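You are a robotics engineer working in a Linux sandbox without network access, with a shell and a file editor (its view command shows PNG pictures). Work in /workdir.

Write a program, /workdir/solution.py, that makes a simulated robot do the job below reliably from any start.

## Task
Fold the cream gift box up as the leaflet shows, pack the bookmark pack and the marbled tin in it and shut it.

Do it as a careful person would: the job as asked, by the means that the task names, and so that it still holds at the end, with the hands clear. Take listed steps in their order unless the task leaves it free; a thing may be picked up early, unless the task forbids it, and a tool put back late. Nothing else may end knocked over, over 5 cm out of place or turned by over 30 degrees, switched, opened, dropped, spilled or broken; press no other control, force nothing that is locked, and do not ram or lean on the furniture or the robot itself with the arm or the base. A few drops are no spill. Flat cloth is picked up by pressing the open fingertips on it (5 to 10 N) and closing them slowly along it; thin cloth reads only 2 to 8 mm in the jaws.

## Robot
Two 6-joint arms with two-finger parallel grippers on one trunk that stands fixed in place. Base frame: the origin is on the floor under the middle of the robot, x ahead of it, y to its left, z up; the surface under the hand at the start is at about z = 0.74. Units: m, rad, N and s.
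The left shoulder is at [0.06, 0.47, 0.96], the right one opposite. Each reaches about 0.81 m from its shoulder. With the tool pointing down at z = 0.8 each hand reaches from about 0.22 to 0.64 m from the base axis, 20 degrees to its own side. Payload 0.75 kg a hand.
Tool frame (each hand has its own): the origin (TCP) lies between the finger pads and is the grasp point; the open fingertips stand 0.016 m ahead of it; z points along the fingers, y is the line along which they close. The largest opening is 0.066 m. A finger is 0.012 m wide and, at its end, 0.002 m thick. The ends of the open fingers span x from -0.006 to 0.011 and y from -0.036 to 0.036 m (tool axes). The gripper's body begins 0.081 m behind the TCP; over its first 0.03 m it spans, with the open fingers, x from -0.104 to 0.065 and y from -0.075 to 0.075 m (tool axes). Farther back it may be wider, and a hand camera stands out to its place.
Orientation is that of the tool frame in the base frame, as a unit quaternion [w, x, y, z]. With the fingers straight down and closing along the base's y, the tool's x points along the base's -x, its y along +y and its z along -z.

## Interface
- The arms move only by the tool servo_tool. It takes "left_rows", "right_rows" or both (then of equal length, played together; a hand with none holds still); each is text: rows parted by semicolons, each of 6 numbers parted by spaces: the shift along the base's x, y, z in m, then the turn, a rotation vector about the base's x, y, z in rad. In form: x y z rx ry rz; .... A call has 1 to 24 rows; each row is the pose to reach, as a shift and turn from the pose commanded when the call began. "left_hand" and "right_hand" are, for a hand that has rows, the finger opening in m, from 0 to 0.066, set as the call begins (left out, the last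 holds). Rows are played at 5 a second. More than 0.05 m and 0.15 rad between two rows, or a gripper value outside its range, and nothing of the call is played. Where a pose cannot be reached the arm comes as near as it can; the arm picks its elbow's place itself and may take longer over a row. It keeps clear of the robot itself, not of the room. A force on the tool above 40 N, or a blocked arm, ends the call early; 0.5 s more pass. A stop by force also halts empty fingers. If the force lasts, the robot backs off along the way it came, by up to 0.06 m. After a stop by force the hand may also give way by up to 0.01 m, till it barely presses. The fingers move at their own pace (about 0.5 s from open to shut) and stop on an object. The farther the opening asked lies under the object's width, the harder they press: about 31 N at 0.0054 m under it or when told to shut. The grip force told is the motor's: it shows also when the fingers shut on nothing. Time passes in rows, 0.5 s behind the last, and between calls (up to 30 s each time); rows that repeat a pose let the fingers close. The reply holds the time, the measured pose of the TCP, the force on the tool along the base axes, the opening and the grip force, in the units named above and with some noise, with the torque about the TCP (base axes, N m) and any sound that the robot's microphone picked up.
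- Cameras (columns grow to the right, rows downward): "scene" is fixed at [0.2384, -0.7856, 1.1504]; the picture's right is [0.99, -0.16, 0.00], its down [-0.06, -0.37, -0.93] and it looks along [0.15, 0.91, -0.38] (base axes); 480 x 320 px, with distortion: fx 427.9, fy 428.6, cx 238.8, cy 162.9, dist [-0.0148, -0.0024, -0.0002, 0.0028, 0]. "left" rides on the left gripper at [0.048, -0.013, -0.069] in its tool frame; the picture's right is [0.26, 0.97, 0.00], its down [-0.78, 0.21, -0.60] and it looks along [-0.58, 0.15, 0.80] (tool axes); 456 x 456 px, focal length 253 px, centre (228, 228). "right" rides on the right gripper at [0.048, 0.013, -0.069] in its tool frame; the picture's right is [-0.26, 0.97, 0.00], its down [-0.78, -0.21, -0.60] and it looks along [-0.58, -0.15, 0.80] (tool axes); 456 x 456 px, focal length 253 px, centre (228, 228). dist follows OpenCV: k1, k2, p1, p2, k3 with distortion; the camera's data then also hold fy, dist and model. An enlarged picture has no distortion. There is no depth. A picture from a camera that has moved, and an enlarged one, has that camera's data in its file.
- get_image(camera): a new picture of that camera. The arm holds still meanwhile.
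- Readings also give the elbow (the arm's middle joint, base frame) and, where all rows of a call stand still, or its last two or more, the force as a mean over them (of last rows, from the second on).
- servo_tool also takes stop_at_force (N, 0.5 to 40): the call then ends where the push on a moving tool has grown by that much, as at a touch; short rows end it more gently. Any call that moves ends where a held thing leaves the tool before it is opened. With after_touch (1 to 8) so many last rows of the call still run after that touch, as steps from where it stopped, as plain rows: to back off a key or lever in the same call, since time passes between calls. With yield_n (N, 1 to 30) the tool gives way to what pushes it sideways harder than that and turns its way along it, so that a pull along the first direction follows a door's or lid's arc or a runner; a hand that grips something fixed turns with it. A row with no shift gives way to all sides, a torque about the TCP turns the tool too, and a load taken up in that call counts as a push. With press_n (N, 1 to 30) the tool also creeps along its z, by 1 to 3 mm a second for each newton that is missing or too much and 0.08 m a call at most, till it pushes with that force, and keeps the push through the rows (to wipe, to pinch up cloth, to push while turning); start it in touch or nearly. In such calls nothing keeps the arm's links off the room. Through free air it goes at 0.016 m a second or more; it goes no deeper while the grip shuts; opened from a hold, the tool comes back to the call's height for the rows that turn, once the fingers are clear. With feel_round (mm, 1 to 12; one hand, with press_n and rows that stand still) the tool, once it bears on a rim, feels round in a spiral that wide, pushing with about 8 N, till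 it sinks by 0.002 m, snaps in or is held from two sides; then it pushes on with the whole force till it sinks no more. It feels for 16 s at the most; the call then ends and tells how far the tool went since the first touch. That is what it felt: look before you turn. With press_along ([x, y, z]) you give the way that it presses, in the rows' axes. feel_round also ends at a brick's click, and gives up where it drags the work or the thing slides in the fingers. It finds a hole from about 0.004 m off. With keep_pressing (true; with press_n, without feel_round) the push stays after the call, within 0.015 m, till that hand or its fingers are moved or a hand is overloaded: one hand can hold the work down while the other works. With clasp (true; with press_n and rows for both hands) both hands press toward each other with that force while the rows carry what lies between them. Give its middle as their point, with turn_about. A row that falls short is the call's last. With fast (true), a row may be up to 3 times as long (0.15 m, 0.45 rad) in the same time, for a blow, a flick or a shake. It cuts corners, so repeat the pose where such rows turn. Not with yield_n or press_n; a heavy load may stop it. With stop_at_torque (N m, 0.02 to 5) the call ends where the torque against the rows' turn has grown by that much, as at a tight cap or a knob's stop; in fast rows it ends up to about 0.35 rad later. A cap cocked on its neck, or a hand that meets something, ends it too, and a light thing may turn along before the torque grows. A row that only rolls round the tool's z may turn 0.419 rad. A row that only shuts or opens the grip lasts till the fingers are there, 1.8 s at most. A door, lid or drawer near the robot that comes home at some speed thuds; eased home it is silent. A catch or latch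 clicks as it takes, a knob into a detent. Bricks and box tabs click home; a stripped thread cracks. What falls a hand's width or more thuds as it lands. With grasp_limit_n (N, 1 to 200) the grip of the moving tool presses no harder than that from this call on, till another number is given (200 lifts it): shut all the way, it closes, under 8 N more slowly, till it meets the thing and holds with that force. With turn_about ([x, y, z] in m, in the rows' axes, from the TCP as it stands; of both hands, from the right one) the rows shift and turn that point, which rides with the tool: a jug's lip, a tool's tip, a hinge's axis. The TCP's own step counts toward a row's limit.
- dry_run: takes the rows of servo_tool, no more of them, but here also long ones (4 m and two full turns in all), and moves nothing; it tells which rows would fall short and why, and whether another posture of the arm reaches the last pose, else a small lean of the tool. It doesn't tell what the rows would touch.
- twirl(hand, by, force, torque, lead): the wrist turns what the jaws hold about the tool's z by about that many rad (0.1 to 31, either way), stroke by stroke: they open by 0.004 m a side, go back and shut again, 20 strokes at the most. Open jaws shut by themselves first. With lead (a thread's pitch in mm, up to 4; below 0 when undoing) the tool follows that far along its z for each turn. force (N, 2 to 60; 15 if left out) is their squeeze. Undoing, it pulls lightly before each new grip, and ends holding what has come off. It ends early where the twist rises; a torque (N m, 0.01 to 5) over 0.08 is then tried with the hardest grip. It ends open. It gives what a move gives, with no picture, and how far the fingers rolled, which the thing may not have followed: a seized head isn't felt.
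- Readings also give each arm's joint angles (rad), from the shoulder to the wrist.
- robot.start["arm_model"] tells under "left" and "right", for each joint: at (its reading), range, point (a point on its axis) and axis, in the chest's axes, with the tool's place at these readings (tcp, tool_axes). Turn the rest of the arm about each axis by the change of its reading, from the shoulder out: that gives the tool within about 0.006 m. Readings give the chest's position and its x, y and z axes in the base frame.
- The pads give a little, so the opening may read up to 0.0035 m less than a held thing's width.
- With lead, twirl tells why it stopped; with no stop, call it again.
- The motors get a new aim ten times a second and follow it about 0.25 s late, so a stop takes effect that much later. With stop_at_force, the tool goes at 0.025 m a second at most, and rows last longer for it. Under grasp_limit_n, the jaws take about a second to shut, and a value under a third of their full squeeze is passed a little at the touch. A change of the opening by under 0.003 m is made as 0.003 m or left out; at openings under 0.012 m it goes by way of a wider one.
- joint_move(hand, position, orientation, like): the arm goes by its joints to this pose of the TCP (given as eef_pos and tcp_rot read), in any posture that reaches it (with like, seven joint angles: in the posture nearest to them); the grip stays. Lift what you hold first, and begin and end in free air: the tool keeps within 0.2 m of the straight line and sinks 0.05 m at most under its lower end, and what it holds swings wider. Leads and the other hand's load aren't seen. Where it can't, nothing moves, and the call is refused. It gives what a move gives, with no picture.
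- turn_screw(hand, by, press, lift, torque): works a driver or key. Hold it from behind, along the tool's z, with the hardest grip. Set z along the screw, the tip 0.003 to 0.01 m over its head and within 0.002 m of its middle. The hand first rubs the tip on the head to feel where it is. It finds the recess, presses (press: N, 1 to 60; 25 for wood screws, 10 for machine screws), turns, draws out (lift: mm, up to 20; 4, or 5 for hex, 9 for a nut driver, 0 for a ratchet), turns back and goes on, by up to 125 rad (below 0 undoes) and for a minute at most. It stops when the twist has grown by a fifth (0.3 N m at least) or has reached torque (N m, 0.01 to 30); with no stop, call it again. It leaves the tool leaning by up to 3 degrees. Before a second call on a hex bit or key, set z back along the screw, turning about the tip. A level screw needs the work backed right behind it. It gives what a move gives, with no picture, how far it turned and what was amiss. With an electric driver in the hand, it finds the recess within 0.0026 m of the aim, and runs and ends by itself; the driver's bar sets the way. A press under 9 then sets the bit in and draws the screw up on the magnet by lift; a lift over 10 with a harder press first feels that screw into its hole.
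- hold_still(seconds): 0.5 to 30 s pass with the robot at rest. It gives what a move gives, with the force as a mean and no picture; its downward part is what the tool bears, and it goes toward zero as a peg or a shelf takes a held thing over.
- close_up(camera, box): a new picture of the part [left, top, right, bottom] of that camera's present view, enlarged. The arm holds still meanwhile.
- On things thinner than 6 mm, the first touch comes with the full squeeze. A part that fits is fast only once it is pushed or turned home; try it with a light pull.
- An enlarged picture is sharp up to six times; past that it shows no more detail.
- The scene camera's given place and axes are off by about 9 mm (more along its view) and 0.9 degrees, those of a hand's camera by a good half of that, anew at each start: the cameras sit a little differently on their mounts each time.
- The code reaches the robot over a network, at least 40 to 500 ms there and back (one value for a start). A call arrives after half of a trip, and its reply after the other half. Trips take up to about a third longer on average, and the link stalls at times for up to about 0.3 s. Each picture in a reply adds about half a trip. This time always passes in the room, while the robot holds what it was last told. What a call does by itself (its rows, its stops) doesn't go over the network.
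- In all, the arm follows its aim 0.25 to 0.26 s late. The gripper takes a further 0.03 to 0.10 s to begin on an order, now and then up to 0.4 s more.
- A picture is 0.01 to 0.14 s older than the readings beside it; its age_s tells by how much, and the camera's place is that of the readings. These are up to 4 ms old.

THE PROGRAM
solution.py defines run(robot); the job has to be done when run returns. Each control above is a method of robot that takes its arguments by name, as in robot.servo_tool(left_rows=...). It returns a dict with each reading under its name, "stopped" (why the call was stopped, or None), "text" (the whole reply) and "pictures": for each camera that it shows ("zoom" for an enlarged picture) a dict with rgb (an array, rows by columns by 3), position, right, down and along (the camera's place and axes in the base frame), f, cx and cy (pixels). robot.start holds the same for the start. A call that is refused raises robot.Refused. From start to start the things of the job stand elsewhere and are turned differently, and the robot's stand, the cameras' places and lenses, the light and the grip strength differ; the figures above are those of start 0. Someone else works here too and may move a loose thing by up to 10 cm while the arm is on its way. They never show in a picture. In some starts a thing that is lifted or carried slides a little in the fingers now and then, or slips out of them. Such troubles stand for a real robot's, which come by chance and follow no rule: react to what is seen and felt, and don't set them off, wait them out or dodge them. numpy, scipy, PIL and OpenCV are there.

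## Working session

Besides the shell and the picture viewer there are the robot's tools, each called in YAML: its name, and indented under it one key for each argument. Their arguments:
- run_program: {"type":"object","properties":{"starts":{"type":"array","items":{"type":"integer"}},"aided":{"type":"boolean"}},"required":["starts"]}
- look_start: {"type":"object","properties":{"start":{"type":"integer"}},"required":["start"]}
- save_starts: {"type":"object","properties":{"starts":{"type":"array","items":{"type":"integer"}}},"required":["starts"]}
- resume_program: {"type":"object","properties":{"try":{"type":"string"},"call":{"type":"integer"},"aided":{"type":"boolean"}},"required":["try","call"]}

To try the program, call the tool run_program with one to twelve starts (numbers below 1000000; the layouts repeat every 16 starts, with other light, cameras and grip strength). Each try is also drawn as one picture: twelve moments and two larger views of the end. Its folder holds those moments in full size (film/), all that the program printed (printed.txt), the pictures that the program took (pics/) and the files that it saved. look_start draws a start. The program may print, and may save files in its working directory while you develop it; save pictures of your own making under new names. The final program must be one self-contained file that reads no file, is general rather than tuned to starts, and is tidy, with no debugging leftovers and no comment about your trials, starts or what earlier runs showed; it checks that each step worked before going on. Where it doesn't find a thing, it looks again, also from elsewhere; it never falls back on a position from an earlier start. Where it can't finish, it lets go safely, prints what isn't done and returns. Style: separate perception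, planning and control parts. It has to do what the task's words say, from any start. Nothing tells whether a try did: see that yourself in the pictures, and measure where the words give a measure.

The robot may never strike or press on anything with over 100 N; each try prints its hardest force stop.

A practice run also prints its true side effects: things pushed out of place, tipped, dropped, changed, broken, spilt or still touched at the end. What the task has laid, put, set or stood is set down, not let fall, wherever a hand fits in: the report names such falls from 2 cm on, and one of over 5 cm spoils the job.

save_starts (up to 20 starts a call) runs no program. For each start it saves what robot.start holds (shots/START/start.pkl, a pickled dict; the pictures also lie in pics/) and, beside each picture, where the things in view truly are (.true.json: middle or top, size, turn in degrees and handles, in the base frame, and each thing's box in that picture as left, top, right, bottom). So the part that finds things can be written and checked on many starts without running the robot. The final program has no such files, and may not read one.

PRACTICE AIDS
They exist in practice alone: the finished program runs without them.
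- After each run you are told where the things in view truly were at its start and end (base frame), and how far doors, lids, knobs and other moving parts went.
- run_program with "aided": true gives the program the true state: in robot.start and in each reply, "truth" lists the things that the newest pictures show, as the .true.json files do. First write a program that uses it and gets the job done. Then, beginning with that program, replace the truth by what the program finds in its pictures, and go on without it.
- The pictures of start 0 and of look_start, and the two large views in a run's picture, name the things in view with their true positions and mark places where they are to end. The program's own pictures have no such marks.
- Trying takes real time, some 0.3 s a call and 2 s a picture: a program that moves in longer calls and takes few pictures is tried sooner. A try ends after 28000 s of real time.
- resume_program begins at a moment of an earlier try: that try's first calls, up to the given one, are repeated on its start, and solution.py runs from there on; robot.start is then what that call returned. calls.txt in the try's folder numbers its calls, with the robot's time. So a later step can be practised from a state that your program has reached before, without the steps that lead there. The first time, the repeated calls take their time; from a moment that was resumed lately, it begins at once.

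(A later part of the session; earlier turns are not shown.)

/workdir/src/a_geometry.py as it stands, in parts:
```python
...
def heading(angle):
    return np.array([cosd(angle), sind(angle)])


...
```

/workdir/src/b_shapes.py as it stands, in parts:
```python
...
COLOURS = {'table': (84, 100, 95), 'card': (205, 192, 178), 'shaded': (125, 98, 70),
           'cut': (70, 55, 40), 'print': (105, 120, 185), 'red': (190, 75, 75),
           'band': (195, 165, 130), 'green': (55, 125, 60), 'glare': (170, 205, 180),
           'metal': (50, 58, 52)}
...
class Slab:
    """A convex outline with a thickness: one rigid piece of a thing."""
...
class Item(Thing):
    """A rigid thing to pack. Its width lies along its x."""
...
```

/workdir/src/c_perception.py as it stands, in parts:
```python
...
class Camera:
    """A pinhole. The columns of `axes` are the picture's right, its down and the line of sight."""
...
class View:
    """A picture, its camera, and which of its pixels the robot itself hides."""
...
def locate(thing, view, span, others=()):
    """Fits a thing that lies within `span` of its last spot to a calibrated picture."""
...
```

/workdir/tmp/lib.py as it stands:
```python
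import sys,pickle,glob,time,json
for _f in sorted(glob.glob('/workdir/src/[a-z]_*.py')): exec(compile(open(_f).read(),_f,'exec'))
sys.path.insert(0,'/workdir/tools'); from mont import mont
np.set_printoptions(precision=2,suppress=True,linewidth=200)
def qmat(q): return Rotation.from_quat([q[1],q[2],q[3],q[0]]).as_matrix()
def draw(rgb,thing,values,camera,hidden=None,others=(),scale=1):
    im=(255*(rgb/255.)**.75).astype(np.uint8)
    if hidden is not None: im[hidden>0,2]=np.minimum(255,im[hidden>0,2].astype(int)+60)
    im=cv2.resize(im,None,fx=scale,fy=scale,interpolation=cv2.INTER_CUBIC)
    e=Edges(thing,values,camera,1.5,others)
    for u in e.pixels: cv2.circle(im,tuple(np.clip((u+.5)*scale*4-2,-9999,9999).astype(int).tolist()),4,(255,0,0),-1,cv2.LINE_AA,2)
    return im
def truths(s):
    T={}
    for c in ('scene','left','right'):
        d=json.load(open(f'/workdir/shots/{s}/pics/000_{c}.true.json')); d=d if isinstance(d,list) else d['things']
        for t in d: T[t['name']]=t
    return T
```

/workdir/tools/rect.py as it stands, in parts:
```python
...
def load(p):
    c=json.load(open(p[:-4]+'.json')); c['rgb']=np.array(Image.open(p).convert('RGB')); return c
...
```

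View /workdir/tmp/v.png

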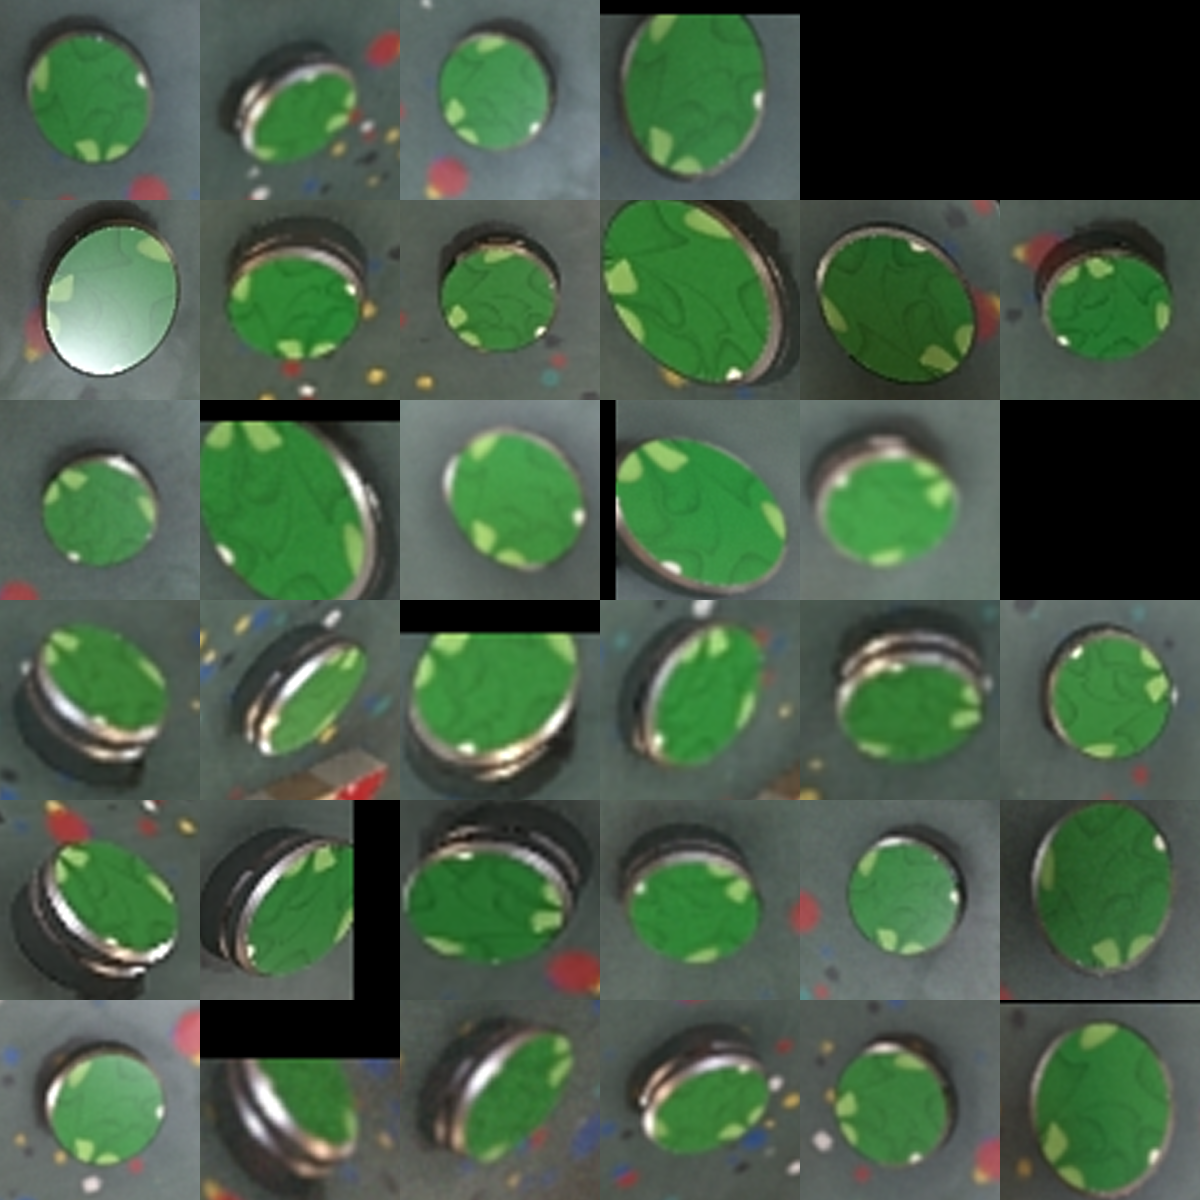

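```bash
cd /workdir && cat > tmp/t13.py <<'EOF'
import sys; sys.path.insert(0,'/workdir/tmp')
from lib import *
S=pickle.load(open('tmp/tins.pkl','rb'))
for col in ((70,140,65),(90,150,80)):
  COLOURS['green']=col
  for r in (23,23.5,24,24.5,25):
    Q=[];D=[]
    for k,L in S.items():
        it=Item('tin',51,51,20,[Slab('base',[r*heading(a) for a in range(0,360,10)],19.9,20,('green',)*3)]); it.values[:]=L[0]; P=[]
        for rgb,p,A,hid in L[1:]:
            v=View({'rgb':rgb},Camera(p,A,252.7,(227.5,227.5))); v.hidden=hid
            f=locate(it,v,20); Q.append(len(f.matched)/max(len(f.seen),1)); P.append(f.values[:2])
        D+=list(np.linalg.norm(P-np.median(P,0),axis=1))
    print(col,r,np.percentile(Q,[0,5,10,25,50]),np.percentile(D,[50,90,100]))
EOF
python3 tmp/t13.py
```

```text
(70, 140, 65) 23 [0.5  0.89 0.9  0.92 0.95] [0.93 1.94 2.87]
(70, 140, 65) 23.5 [0.53 0.88 0.92 0.92 0.96] [0.94 2.64 3.49]
(70, 140, 65) 24 [0.58 0.8  0.84 0.9  0.94] [1.12 3.26 4.58]
(70, 140, 65) 24.5 [0.53 0.57 0.62 0.82 0.89] [1.4  4.11 6.57]
(70, 140, 65) 25 [0.47 0.5  0.53 0.61 0.72] [2.07 4.27 7.  ]
(90, 150, 80) 23 [0.61 0.93 0.94 0.97 0.97] [0.94 1.97 2.86]
(90, 150, 80) 23.5 [0.64 0.94 0.95 0.97 1.  ] [0.88 2.72 3.89]
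(90, 150, 80) 24 [0.69 0.78 0.9  0.94 0.97] [1.18 3.32 4.71]
(90, 150, 80) 24.5 [0.56 0.63 0.68 0.81 0.91] [1.46 4.11 6.18]
(90, 150, 80) 25 [0.35 0.53 0.56 0.6  0.72] [1.82 4.26 6.86]
```

```bash
cd /workdir && for r in 042 053 054 055; do echo "== $r"; cut -c1-190 runs/${r}_start12/printed.txt | tail -42; done
```

```text
== 042
148 up68 [ 0.5  0.7 -0.1] [ -0.3 -85.1  84.2] [  -0.7 -118.7   55.7] w44.1 F0 fw=55 iw=16 lbe=76 lfe=77 ls=74 rbe=80 rfe=75 rs=71 wt=34 | d [1.2 1.2] 0.3 t0
149 up88 [-1.6 -1.4 -0.5] [  1.8 -52.8  85.5] [  1.5 -86.6  56.6] w44.5 F0 fw=79 iw=14 lfe=86 rfe=85 wt=30 | d [1.2 1.2] 0.3 t0
150 over1 [-0.9 -0.9 -3.8] [  1.1 -39.1  79.4] [  0.6 -76.6  55.5] w44.5 F1 fw=88 lfe=95 rfe=97 wt=32 | d [1.2 1.2] 0.3 t0
151 over2 [-0.4 -1.2 -1.4] [  0.6 -31.5  59. ] [  0.2 -72.9  41.5] w44.9 F2 fw=86 iw=20 lfe=97 ls=83 rfe=100 rs=82 wt=63 | d [1.2 1.2] 0.3 t0
152  free [  0.3 -32.5  56.2] [  0.1 -74.1  39.3] w44.9 F2 fw=84 lfe=94 rfe=97 rs=84 wt=69 | d [1.2 1.2] 0.3 t0
153 e10 [-0.   1.6  2.3] [  0.2 -32.5  44.7] [ -0.1 -76.3  35. ] w44.9 F2 lfe=89 ls=89 rfe=89 rs=89 wt=88 | d [1.2 1.2] 0.3 t0
154 e30 [0.1 1.9 0.7] [ -0.1 -35.   35. ] [ -0.2 -73.6  34.9] w38.6 F0 iw=34 | d [ 0.4 -2.1] 0.4 t0
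STOP stopped in row 2 (right hand): the held thing left the tool; the commanded pose is now the measured one []
155 e60 [ 0.1  0.  -0.8] [ -0.1 -43.4  21.7] [ -0.2 -68.7  23. ] w25.4 F2 fw=89 iw=54 wt=97 | d [ 0.7 -1. ] -0.1 t0
156 pinch [  0.7 -49.6  22.6] [  0.6 -64.4  23. ] w14.8 F28 iw=90 wt=77 | d [1.3 2.1] 0.1 t0
157 roll [  0.6 -54.9  23. ] [  0.7 -64.3  22. ] w9.4 F28 iw=108 wt=70 | d [1.3 3.1] 0.1 t3
158 roll [ -0.5 -58.1  21.3] [ -0.5 -67.1  22. ] w9.0 F27 fw=90 iw=104 wt=76 | d [-0.4 -0.3] 0.5 t0
159 open [ -0.4 -53.5  10.9] [ -0.4 -77.3  11.1] w23.8 F0  | d [-0.3 -0.4] 0.5 t0
calls 159
== 053
216 flap close [ -1.6 271.6   2.5] [ -1.3 214.7   2.2] w56.9 F10 fw=90 iw=98 lbe=75 lfe=90 llw=77 ls=89? flap=28 rbe=79 rfe=90 rlw=77 rs=89? wt=80 | d [-0.2  1. ] 0.1 t0
217   roll [ -2.  237.7  27.5] [ -1.9 214.8   3.5] w33.1 F0 flap=107 | d [-0.2  1.1] 0.1 t0
218   open [  0.7 263.5  51.8] [  0.6 212.8  51.3] w50.7 F0 flap=47 | d [ 1. -8.] -0.1 t0
222 left lid wing close [-56.  184.8   2.2] [-102.4  185.2    2.6] w46.4 F0  | d [-1.   0.6] -0.0 t0
223   roll [-59.6 186.7   3.5] [-71.2 186.7  15.7] w16.8 F0 llw=144 | d [-2.1  0.9] 0.0 t0
224   over [-63.9 188.1   3.3] [-68.3 188.1   8.2] w6.6 F27 llw=162 | d [-2.7  0.9] -0.1 t0
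227   loose [-54.7 185.3   9.1] [-91.9 185.5  16. ] w37.8 F0 llw=92 | d [ 4.7 -1.6] -0.3 t0
228   open [-54.7 186.1  55. ] [-104.2  186.    55.2] w49.5 F0  | d [ 4.7 -1.6] -0.3 t0
232 right lid wing close [ 94.9 188.9   1.4] [ 54.7 188.8   1.5] w40.2 F2  | d [-0.7  0.5] 0.1 t0
233   roll [ 60.6 187.    9.1] [ 55.4 187.    3.9] w7.4 F22 rlw=164 | d [-0.5  0.5] 0.2 t0
234   over [ 60.5 187.    9. ] [ 55.4 187.    3.7] w7.4 F21  | d [-0.5  0.5] 0.2 t0
237   loose [ 94.2 186.2  18.6] [ 56.2 186.3  11.6] w38.6 F0 rlw=95 | d [-2.2  0.5] 0.1 t0
238   open [106.3 185.5  57.5] [ 56.  185.6  57.2] w50.3 F0  | d [-2.2  0.5] 0.1 t0
246 lbe fork [-50.9  77.2  31.2] [-49.6  72.3  31.1] w5.1 F0  | d [ 0.1 -0. ] -0.1 t0
247   turned [ 3.3  1.6 -0.1] [-72.2  26.1  30.1] [-76.6  23.6  30.2] w5.1 F1 lbe=155 | d [0.3 0. ] -0.0 t0
248   peak [-4.5 -1.   1.9] [-74.9  24.   28.1] [-78.7  23.   28.1] w3.9 F3 lbe=159 | d [0.3 0. ] -0.0 t0
249   back [-50.6  63.9  24.9] [-50.8  60.8  24.9] w3.1 F0 lbe=91 | d [ 0.1 -0. ] -0.1 t0
250   open [-49.5  75.7  70.8] [-50.4  50.3  70.6] w25.4 F0  | d [0.3 0. ] -0.0 t0
254 rbe fork [51.6 76.9 26.5] [50.  68.5 26.4] w8.6 F0  | d [-0. -0.] -0.1 t0
255   turned [ 0.3 -0.1  1.6] [68.9 27.6 28.4] [72.7 25.5 28.4] w4.3 F0 rbe=150 | d [-0.1  0.2] -0.1 t0
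256   peak [3.9 3.8 1.4] [75.4 19.2 28.7] [79.5 18.  28.6] w4.3 F3 rbe=157 | d [ 2.9 -0.9] -1.3 t0
STOP stopped in row 5 (left hand): the held thing left the tool; the commanded pose is now the measured one []
257   back [62.  30.2 29.2] [64.7 27.8 29.3] w3.5 F1 rbe=136 | d [ 2.8 -0.8] -1.1 t0
258   open [48.8 74.4 69.8] [49.7 49.8 69.6] w24.6 F0 rbe=90 | d [ 2.8 -0.8] -1.1 t0
268 pinch [-86.2 207.8  21.9] [-88.5 207.8  21.9] w2.3 F14 llw=90 | d [0.2 0.3] 0.0 t0
269 p40 [ 0.1 -1.4  2. ] [-86.  149.2 112.7] [-88.3 149.2 112.7] w2.3 F13 bw=40 | d [0.1 0.4] -0.0 t0
270 p80 [-0.4 -1.4  0.3] [-85.5  57.3 140.1] [-87.8  57.3 140.1] w2.3 F12 bw=81 | d [0.3 0.4] 0.1 t0
271 back [-0.1  3.3 -0.9] [-85.7 149.1 113.5] [-88.  149.1 113.5] w2.3 F13 bw=39 | d [0.5 0.4] 0.1 t0
272 rest [-77.8 150.2 161.9] [-98.1 150.2 162.1] w20.3 F0 bw=34 | d [0.7 0.4] -0.0 t0
276 above [  0.2 -55.8  54.9] [  0.2 -55.8  54.9] w0.0 F23  | d [0.1 0. ] -0.0 t0
277 top [  0.9 -55.   49.8] [  0.9 -55.   49.8] w0.0 F23 iw=96 wt=83 | d [0.  0.8] -0.0 t0
278 p82 [ 0.5  1.4 -0.3] [ -0.5 101.2  91.8] [ -0.4  53.9 134.3] w63.6 F0 bw=90 iw=93 l=8 wt=86 | d [0.2 0.9] -0.2 t1
279 l50 [ 1.4  2.8 -1.6] [-1.2 78.6 49.3] [-1.5 26.2 86.1] w64.0 F1 l=48 | d [0.4 0.8] -0.4 t0
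280 l62 [ 1.2 -0.4  2.3] [-1.  71.6 38.7] [-1.5 19.2 75.5] w64.0 F0 l=60 | d [0.4 0.8] -0.4 t0
280 R [  1.1 -54.8  49.3] [  1.1 -54.8  49.3] w0.0 F23  | d [0.4 0.8] -0.4 t0
calls 281
== 054
282 R over [  5.7 -80.4 106.7] [  5.7 -80.4 106.7] w0.0 F23 bw=88 fw=89 iw=91 lbe=90 lfe=90? llw=90 ls=89 l=55 flap=59 rbe=90 rfe=90? rlw=94 rs=89 wt=88 | d [  1.  -15.2] -1.3 t0
282 L [ 0.2 69.8 39.3] [ 0.6 17.6 76.4] w64.0 F1  | d [  1.  -15.2] -1.3 t0
283 f77 [-4.4  3.9  1.9] [  4.4 -66.8  83.8] [  4.4 -66.8  83.8] w0.0 F22 l=57 flap=90 | d [  1.1 -14.8] -1.7 t0
283 L [ 0.4 70.  39.1] [ 0.5 18.1 75.8] w63.6 F0  | d [  1.1 -14.8] -1.7 t0
284 f104 [-4.5  2.1  0.9] [  4.5 -54.4  77.8] [  4.5 -54.4  77.8] w0.0 F23 flap=110 | d [  0.7 -15. ] -1.8 t0
284 L [ 0.5 70.1 39. ] [ 0.5 17.8 76. ] w64.0 F1  | d [  0.7 -15. ] -1.8 t0
286 l75 [ 0.9 -1.5 -2.6] [ -0.9 -53.5  55.8] [ -0.9 -53.5  55.8] w0.0 F23 bw=90 l=64 flap=123 | d [ -2.7 -14.6] -3.3 t0
286 L [-2.1 63.4 31.5] [-2.7 11.3 68.7] w64.0 F1  | d [ -2.7 -14.6] -3.3 t0
calls 287
== 055
282 R up [  0.5 -56.2  49.7] [  0.5 -56.2  49.7] w0.0 F23 bw=90 fw=89 iw=91 lbe=90 lfe=90? llw=90 ls=89 l=60 flap=46 rbe=90 rfe=90? rlw=94 rs=89 wt=88 | d [ 0.2 -0.8] 0.1 t0
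283 R over [ -0.6 -71.8 110.9] [ -0.6 -71.8 110.9] w0.0 F23  | d [ 0.4 -0.8] 0.1 t0
283 L [-1.1 70.  39. ] [-1.4 17.6 75.7] w64.0 F0  | d [ 0.4 -0.8] 0.1 t0
284 f77 [-1.   1.   1.6] [  1.  -62.   89.9] [  1.  -62.   89.9] w0.0 F23 flap=71 | d [0. 0.] 0.0 t0
284 L [-1.3 70.5 38.8] [-1.6 18.4 75.3] w63.6 F0  | d [0. 0.] 0.0 t0
285 f102 [ 0.4 -1.1 -1.6] [ -0.4 -53.5  74.2] [ -0.4 -53.5  74.2] w0.0 F23 l=67 flap=93 | d [0.5 2. ] -0.5 t0
285 L [ 1.  -0.7  2.7] [-1.  70.9 34.6] [-1.1 18.3 71. ] w64.0 F1  | d [0.5 2. ] -0.5 t0
286 l72 [ 1.6 -1.8 -0.3] [ -1.6 -53.8  60. ] [ -1.6 -53.8  60. ] w0.0 F23 flap=101 | d [1.3 1.7] -0.7 t0
286 L [-0.6 -1.5 -0.4] [ 0.9 69.3 32.3] [ 0.3 16.8 69. ] w64.0 F1  | d [1.3 1.7] -0.7 t0
287 l76 [ 2.7 -1.8 -0.5] [ -2.7 -56.2  51.9] [ -2.7 -56.2  51.9] w0.0 F22 l=72 | d [2.  0.7] -0.9 t0
287 L [-2.1 -2.4 -0.2] [ 2.3 69.1 28.4] [ 2.  16.3 65.2] w64.4 F1  | d [2.  0.7] -0.9 t0
289 out [  -2.4 -111.5   73.3] [  -2.4 -111.5   73.3] w0.0 F23 bw=86 l=78 flap=92 | d [ -1.9 -11.4] -0.5 t0
290 home [2.9 4.3 1.3] [-2.7 59.7 13. ] [-3.   7.2 49.5] w64.0 F1 bw=87 l=92 flap=87 | d [ -1.4 -11. ] -0.8 t0
calls 291
```

```bash
cd /workdir; ls; wc -l src/*.py dev/*.py
```

```text
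__pycache__
dev
pics
runs
shots
solution.py
src
start0
tmp
tools
   177 src/a_geometry.py
   166 src/b_shapes.py
   391 src/c_perception.py
   328 src/d_planning.py
   216 src/e_control.py
    65 src/f_watch.py
    57 src/g_skills.py
    60 dev/base0.py
   180 dev/ctl1.py
    14 dev/e1.py
    16 dev/e10.py
    22 dev/e11.py
    23 dev/e12.py
    10 dev/e13.py
    25 dev/e14.py
    23 dev/e15.py
    23 dev/e15_lock.py
    20 dev/e16.py
    10 dev/e17.py
    18 dev/e18.py
    30 dev/e19.py
    15 dev/e2.py
    23 dev/e20.py
    30 dev/e21.py
    29 dev/e22.py
    29 dev/e23.py
    23 dev/e24.py
    38 dev/e25.py
    17 dev/e26.py
    27 dev/e27.py
     9 dev/e28.py
    14 dev/e29.py
    19 dev/e3.py
    41 dev/e4.py
    23 dev/e5.py
    20 dev/e6.py
    15 dev/e7.py
    23 dev/e8.py
    19 dev/e9.py
    73 dev/fit0.py
    24 dev/h0.py
    31 dev/kin0.py
    21 dev/kin1.py
   375 dev/prim.py
    34 dev/v.py
  2846 total
```

```bash
cd /workdir; cat src/a_geometry.py src/b_shapes.py
```

```text
"""Folds the gift box, packs the bookmark pack and the tin in it, and shuts it.

Lengths are in mm and forces in N. Joint angles are in rad, all other angles in degrees.
A spot is (x, y, yaw) on the table. In the box's own frame x runs along the front wall,
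y from the front wall to the lid and z up from the table.

The parts: geometry, shapes of the things, perception, planning, control, skills, the job.
"""
import itertools
import re
from collections import namedtuple

import cv2
import numpy as np
from scipy import ndimage
from scipy.optimize import least_squares
from scipy.spatial.transform import Rotation


class Trouble(Exception):
    """A step did not go as planned."""


# ======================================================================================
# Geometry
# ======================================================================================

DEG = np.pi / 180
UP = np.array([0., 0., 1.])
TABLE = 740.
HANDS = ('left', 'right')
SHOULDER = {'left': np.array([60., 470., 960.]), 'right': np.array([60., -470., 960.])}
UPPER_ARM = np.array([59.55, 0., 300.])
FOREARM = 300.
WRIST_TO_TCP = 199.8
TIP = np.array([2.5, 0., 16.])  # between the fingertips, in the tool frame
WIDE = 66.

# Balls (x, y, z, radius) that fill the hand, in the tool frame.
HAND_BALLS = np.array([(2, 25, 0, 16), (2, -25, 0, 16), (0, 30, -45, 30), (0, -30, -45, 30),
                       (0, 55, -100, 22), (0, -55, -100, 22), (-80, 0, -105, 26),
                       (45, 0, -90, 24), (0, 0, -140, 45), (0, 0, -200, 45)], float)


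def sind(angle):
    return np.sin(angle * DEG)


def cosd(angle):
    return np.cos(angle * DEG)


def heading(angle):
    return np.array([cosd(angle), sind(angle)])


def wrapped(angle):
    return (angle + 180) % 360 - 180


def unit(vector):
    return vector / np.maximum(np.linalg.norm(vector, axis=-1, keepdims=True), 1e-9)


def rotation(vector):
    return Rotation.from_rotvec(vector).as_matrix()


def rotvec(matrix):
    return Rotation.from_matrix(matrix).as_rotvec()


def about(axis, radians):
    """Rotation matrices about coordinate axis 0, 1 or 2."""
    i, j = (axis + 1) % 3, (axis + 2) % 3
    matrix = np.zeros(np.shape(radians) + (3, 3))
    matrix[..., axis, axis] = 1
    matrix[..., i, i] = matrix[..., j, j] = np.cos(radians)
    matrix[..., j, i] = np.sin(radians)
    matrix[..., i, j] = -np.sin(radians)
    return matrix


def frame_of(spot):
    """Axes and origin of one spot or of many."""
    spot = np.asarray(spot, float)
    return about(2, spot[..., 2] * DEG), spot * [1, 1, 0] + TABLE * UP


def to_world(spot, points):
    axes, origin = frame_of(spot)
    return np.atleast_2d(points) @ np.swapaxes(axes, -1, -2) + origin[..., None, :]


def to_local(spot, points):
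    axes, origin = frame_of(spot)
    return (points - origin) @ axes


def grid(*axes):
    return np.stack(np.meshgrid(*axes, indexing='ij'), -1).reshape(-1, len(axes)).astype(float)


def arm_frames(hand, joints):
    """The TCP, the tool's axes, and each joint's axis and a point on it."""
    turns = list(itertools.accumulate(map(about, (2, 1, 1, 2, 1, 2), joints), np.matmul))
    shoulder = SHOULDER[hand]
    elbow = shoulder + turns[1] @ UPPER_ARM
    wrist = elbow + FOREARM * turns[2][:, 2]
    axes = np.array([turn[:, k] for turn, k in zip(turns, (2, 1, 1, 2, 1, 2))])
    pivots = np.array([shoulder, shoulder, elbow, wrist, wrist, wrist])
    return wrist + WRIST_TO_TCP * turns[5][:, 2], turns[5], axes, pivots


def tool_pose(hand, joints):
    return arm_frames(hand, joints)[:2]


def joints_for(hand, tcp, turn):
    """Joint angles, elbow up, for one tool pose or for many."""
    x, y, z = np.moveaxis(tcp - WRIST_TO_TCP * turn[..., 2] - SHOULDER[hand], -1, 0)
    upper, crank = np.linalg.norm(UPPER_ARM), np.arctan2(UPPER_ARM[0], UPPER_ARM[2])
    bend = np.arccos(np.clip((x * x + y * y + z * z - upper ** 2 - FOREARM ** 2)
                             / (2 * upper * FOREARM), -1, 1))
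    waist = np.arctan2(y, x)
    shoulder = (np.arctan2(np.hypot(x, y), z) - crank
                - np.arctan2(FOREARM * np.sin(bend), upper + FOREARM * np.cos(bend)))
    elbow = bend + crank
    rest = np.swapaxes(about(2, waist) @ about(1, shoulder + elbow), -1, -2) @ turn
    return np.stack([waist, shoulder, elbow, np.arctan2(rest[..., 1, 2], rest[..., 0, 2]),
                     np.arccos(np.clip(rest[..., 2, 2], -1, 1)),
                     np.arctan2(rest[..., 2, 1], -rest[..., 2, 0])], -1)


def hand_turn(closing, lean=(0, 0)):
    """Fingers down and closing along a level direction, the wrist leaning over by `lean`."""
    across = np.array([closing[0], closing[1], 0.])
    upright = np.stack([np.cross(across, -UP), across, -UP], 1)
    return rotation(np.cross(UP, [lean[0], lean[1], 0.]) * DEG) @ upright


class Aim(namedtuple('Aim', 'tip turn force torque')):
    """A goal for a hand: the point between the fingertips, the tool's axes, and the force
    and the torque about the TCP (N m) that the hand is to exert there."""

    @property
    def tcp(self):
        return self.tip - self.turn @ TIP

    def shifted(self, shift):
        return self._replace(tip=self.tip + shift)

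    def raised(self, height):
        return aim(self.tip + height * UP, self.turn)

    def at(self, spot):
        axes, origin = frame_of(spot)
        return Aim(axes @ self.tip + origin, axes @ self.turn, axes @ self.force, axes @ self.torque)

    def toward(self, other, part):
        turn = rotation(rotvec(other.turn @ self.turn.T) * part) @ self.turn
        mix = lambda a, b: a + (b - a) * part
        return Aim(mix(self.tip, other.tip), turn, mix(self.force, other.force),
                   mix(self.torque, other.torque))


def aim(point, turn, finger=0., push=(0, 0, 0)):
    """Puts on `point` the fingertip that lies `finger` off the middle, along the closing axis."""
    push = np.asarray(push, float)
    lever = turn @ (TIP + [0, finger, 0]) / 1000
    return Aim(np.asarray(point, float) - finger * turn[:, 1], turn, push, np.cross(lever, push))


def aim_of_tool(tcp, turn):
    return aim(tcp + turn @ TIP, turn)


# ======================================================================================
# Shapes of the things
# ======================================================================================

CARD = 2.8  # thickness
HALF_WIDTH, HALF_DEPTH, WALL = 91.5, 66.6, 47.1
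RIM, INNER, LID, FLAP = 6.7, 44., 122.9, 39.2
EAR_CREASE, WING_CREASE = 63.2, 87.
BLANK_MIDDLE = np.array([0., 55., 0.])

# Usual colours of the surfaces. Card turns from SHADED to LIT as it faces up.
COLOURS = {'table': (84, 100, 95), 'card': (205, 192, 178), 'shaded': (125, 98, 70),
           'cut': (70, 55, 40), 'print': (105, 120, 185), 'red': (190, 75, 75),
           'band': (195, 165, 130), 'green': (55, 125, 60), 'glare': (170, 205, 180),
           'metal': (50, 58, 52)}


def colour_code(rgb):
    """Brightness and two hues, such that light and colour cast only add a constant."""
    red, green, blue = np.moveaxis(np.log(np.asarray(rgb, np.float32) + 12), -1, 0)
    return np.stack([red, 3 * (red - green), 1.5 * (blue - green)], -1)


class Slab:
    """A convex outline with a thickness: one rigid piece of a thing."""

    def __init__(self, part, outline, low=0., high=CARD, looks=('card', 'card', 'cut'), creases=()):
        corners = np.array(outline, float)
        self.part = part
        sides = np.roll(corners, -1, 0) - corners
        normals = unit(sides[:, ::-1] * [1, -1])
        normals *= np.sign(np.sum(normals * (corners - corners.mean(0)), 1))[:, None]
        self.normals = np.vstack([UP, -UP, np.c_[normals, np.zeros(len(corners))]])
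        self.levels = np.r_[high, -low, np.sum(normals * corners, 1)]
        faces = list(looks[:2]) + ['card' if k in creases else looks[2] for k in range(len(corners))]
        self.codes = colour_code([COLOURS[face] for face in faces])
        self.is_card = np.array([face == 'card' for face in faces])
        self.corners = np.c_[corners, np.full(len(corners), high)]
        points, tangents = [], []
        for corner, side in zip(corners, sides):
            count = int(round(np.linalg.norm(side) / 7))
            for k, z in itertools.product(range(count), (low, high) if high - low > 1 else (high,)):
                points.append([*(corner + side * (k + .5) / count), z])
                tangents.append([*unit(side), 0])
        self.points, self.tangents = np.array(points), np.array(tangents)

    def first_hit(self, eye, rays):
        """For rays in the slab's own frame: how far off it is met (or inf), and on which face."""
        slope = rays @ self.normals.T + 1e-9
        reach = (self.levels - self.normals @ eye) / slope
        entries = np.where(slope < 0, reach, -np.inf)
        entry, leaving = entries.max(1), np.where(slope >= 0, reach, np.inf).min(1)
        return np.where((entry > 0) & (entry < leaving), entry, np.inf), entries.argmax(1)


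def mirrored(*right_half):
    return list(right_half) + [(-x, y) for x, y in reversed(right_half)]


def band(half_width, near, far):
    return mirrored((half_width, near), (half_width, far))


Crease = namedtuple('Crease', 'parent point outward')


def box_pieces():
    """The blank's creases and slabs, as it lies flat."""
    creases = {'front': Crease('base', (0, -HALF_DEPTH), (0, -1)),
               'rim': Crease('front', (0, -113.7), (0, -1)),
               'inner': Crease('rim', (0, -120.4), (0, -1)),
               'back': Crease('base', (0, HALF_DEPTH), (0, 1)),
               'lid': Crease('back', (0, 113.6), (0, 1)),
               'flap': Crease('lid', (0, 236.5), (0, 1))}
    slabs = [Slab('base', band(HALF_WIDTH, -HALF_DEPTH, HALF_DEPTH), creases=range(4)),
             Slab('front', band(HALF_WIDTH, -65.5, -114.5), creases=(1, 3)),
             Slab('rim', band(88, -112.6, -121.5), creases=(1, 3)),
             Slab('inner', mirrored((88, -119.6), (85, -164.3)), creases=(3,)),
             Slab('back', band(HALF_WIDTH, 65.5, 113.6), creases=(1, 3)),
             Slab('lid', band(88, 112.5, 237), looks=('card', 'print', 'card')),
             Slab('flap', mirrored((82, 235.5), (70.5, 275.7)), creases=(3,))]
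    for side, sign in (('near', -1), ('far', 1)):
        flip = lambda *corners: [(sign * x, y) for x, y in corners]
        wall, wing = side + ' side', side + ' wing'
        front_ear, back_ear = side + ' front ear', side + ' back ear'
        creases.update({wall: Crease('base', (sign * HALF_WIDTH, 0), (sign, 0)),
                        front_ear: Crease(wall, (0, -EAR_CREASE), (0, -1)),
                        back_ear: Crease(wall, (0, EAR_CREASE), (0, 1)),
                        wing: Crease('lid', (sign * WING_CREASE, 185), (sign, 0))})
        slabs += [
            Slab(wall, flip((90.4, -63.2), (138.7, -63.2), (138.7, 63.2), (90.4, 63.2)), creases=(0, 2, 3)),
            Slab(front_ear, flip((94, -62), (136.4, -62), (136.4, -103), (125.5, -122.2), (94, -122.2)),
                 creases=(0,)),
            Slab(back_ear, flip((94, 62), (136.4, 62), (136.4, 98), (126, 116.7), (94, 116.7)), creases=(0,)),
            Slab(wing, flip((87, 231), (87, 120.5), (94, 120.5), (110, 133), (126, 165), (126, 217)),
                 creases=(0,)),
            Slab('inner', flip((32, -163), (67, -163), (65, -167.4), (34, -167.4))),
            Slab('base', flip((32, -61.7), (68.5, -61.7), (68.5, -57), (32, -57)), CARD, CARD + .1,
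                 ('table',) * 3)]
    return creases, slabs


class Thing:
    """Slabs joined by creases. `values` holds the spot and then each crease's angle;
    `doubts` holds how far each of them may be off."""

    def __init__(self, name, slabs, creases=()):
        self.name, self.slabs, self.creases = name, slabs, dict(creases)
        self.index = {crease: 3 + k for k, crease in enumerate(self.creases)}
        self.values = np.zeros(3 + len(self.creases))
        self.doubts = np.r_[100., 100., 100., np.full(len(self.creases), .1)]

    @property
    def spot(self):
        return self.values[:3].copy()

    def __getitem__(self, crease):
        return self.values[self.index[crease]]

    def expect(self, crease, angle, doubt):
        self.values[self.index[crease]], self.doubts[self.index[crease]] = angle, doubt

    def frames(self, values=None):
        """Axes and origin of each slab."""
        values = self.values if values is None else values
        parts = {'base': frame_of(values[:3])}
        for (name, crease), angle in zip(self.creases.items(), values[3:]):
            axes, origin = parts[crease.parent]
            x, y = crease.outward
            turn = about(0, y * angle * DEG) if y else about(1, -x * angle * DEG)
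            pivot = np.array([*crease.point, CARD / 2])
            parts[name] = axes @ turn, origin + axes @ (pivot - turn @ pivot)
        return [parts[slab.part] for slab in self.slabs]

    def corners(self):
        """The slabs' corners in the thing's own frame."""
        frames = self.frames(np.r_[0, 0, 0, self.values[3:]])
        return np.vstack([slab.corners @ axes.T + origin - TABLE * UP
                          for slab, (axes, origin) in zip(self.slabs, frames)])


class Item(Thing):
    """A rigid thing to pack. Its width lies along its x."""

    def __init__(self, name, width, length, height, slabs):
        super().__init__(name, slabs)
        self.width, self.length, self.height = width, length, height
        self.is_round = width == length


def make_box():
    creases, slabs = box_pieces()
    return Thing('box', slabs, creases)


def make_pack():
    return Item('bookmark pack', 42, 100, 18,
                [Slab('base', band(21, -50, 50), 0, 18, ('red', 'shaded', 'shaded')),
                 Slab('base', band(21, -15, 15), 18, 18.1, ('band',) * 3)])


def make_tin(look='green'):
    outline = [25.7 * heading(angle) for angle in range(0, 360, 18)]
    return Item('tin', 51, 51, 20, [Slab('base', outline, 0, 20, (look, look, 'metal'))])
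```

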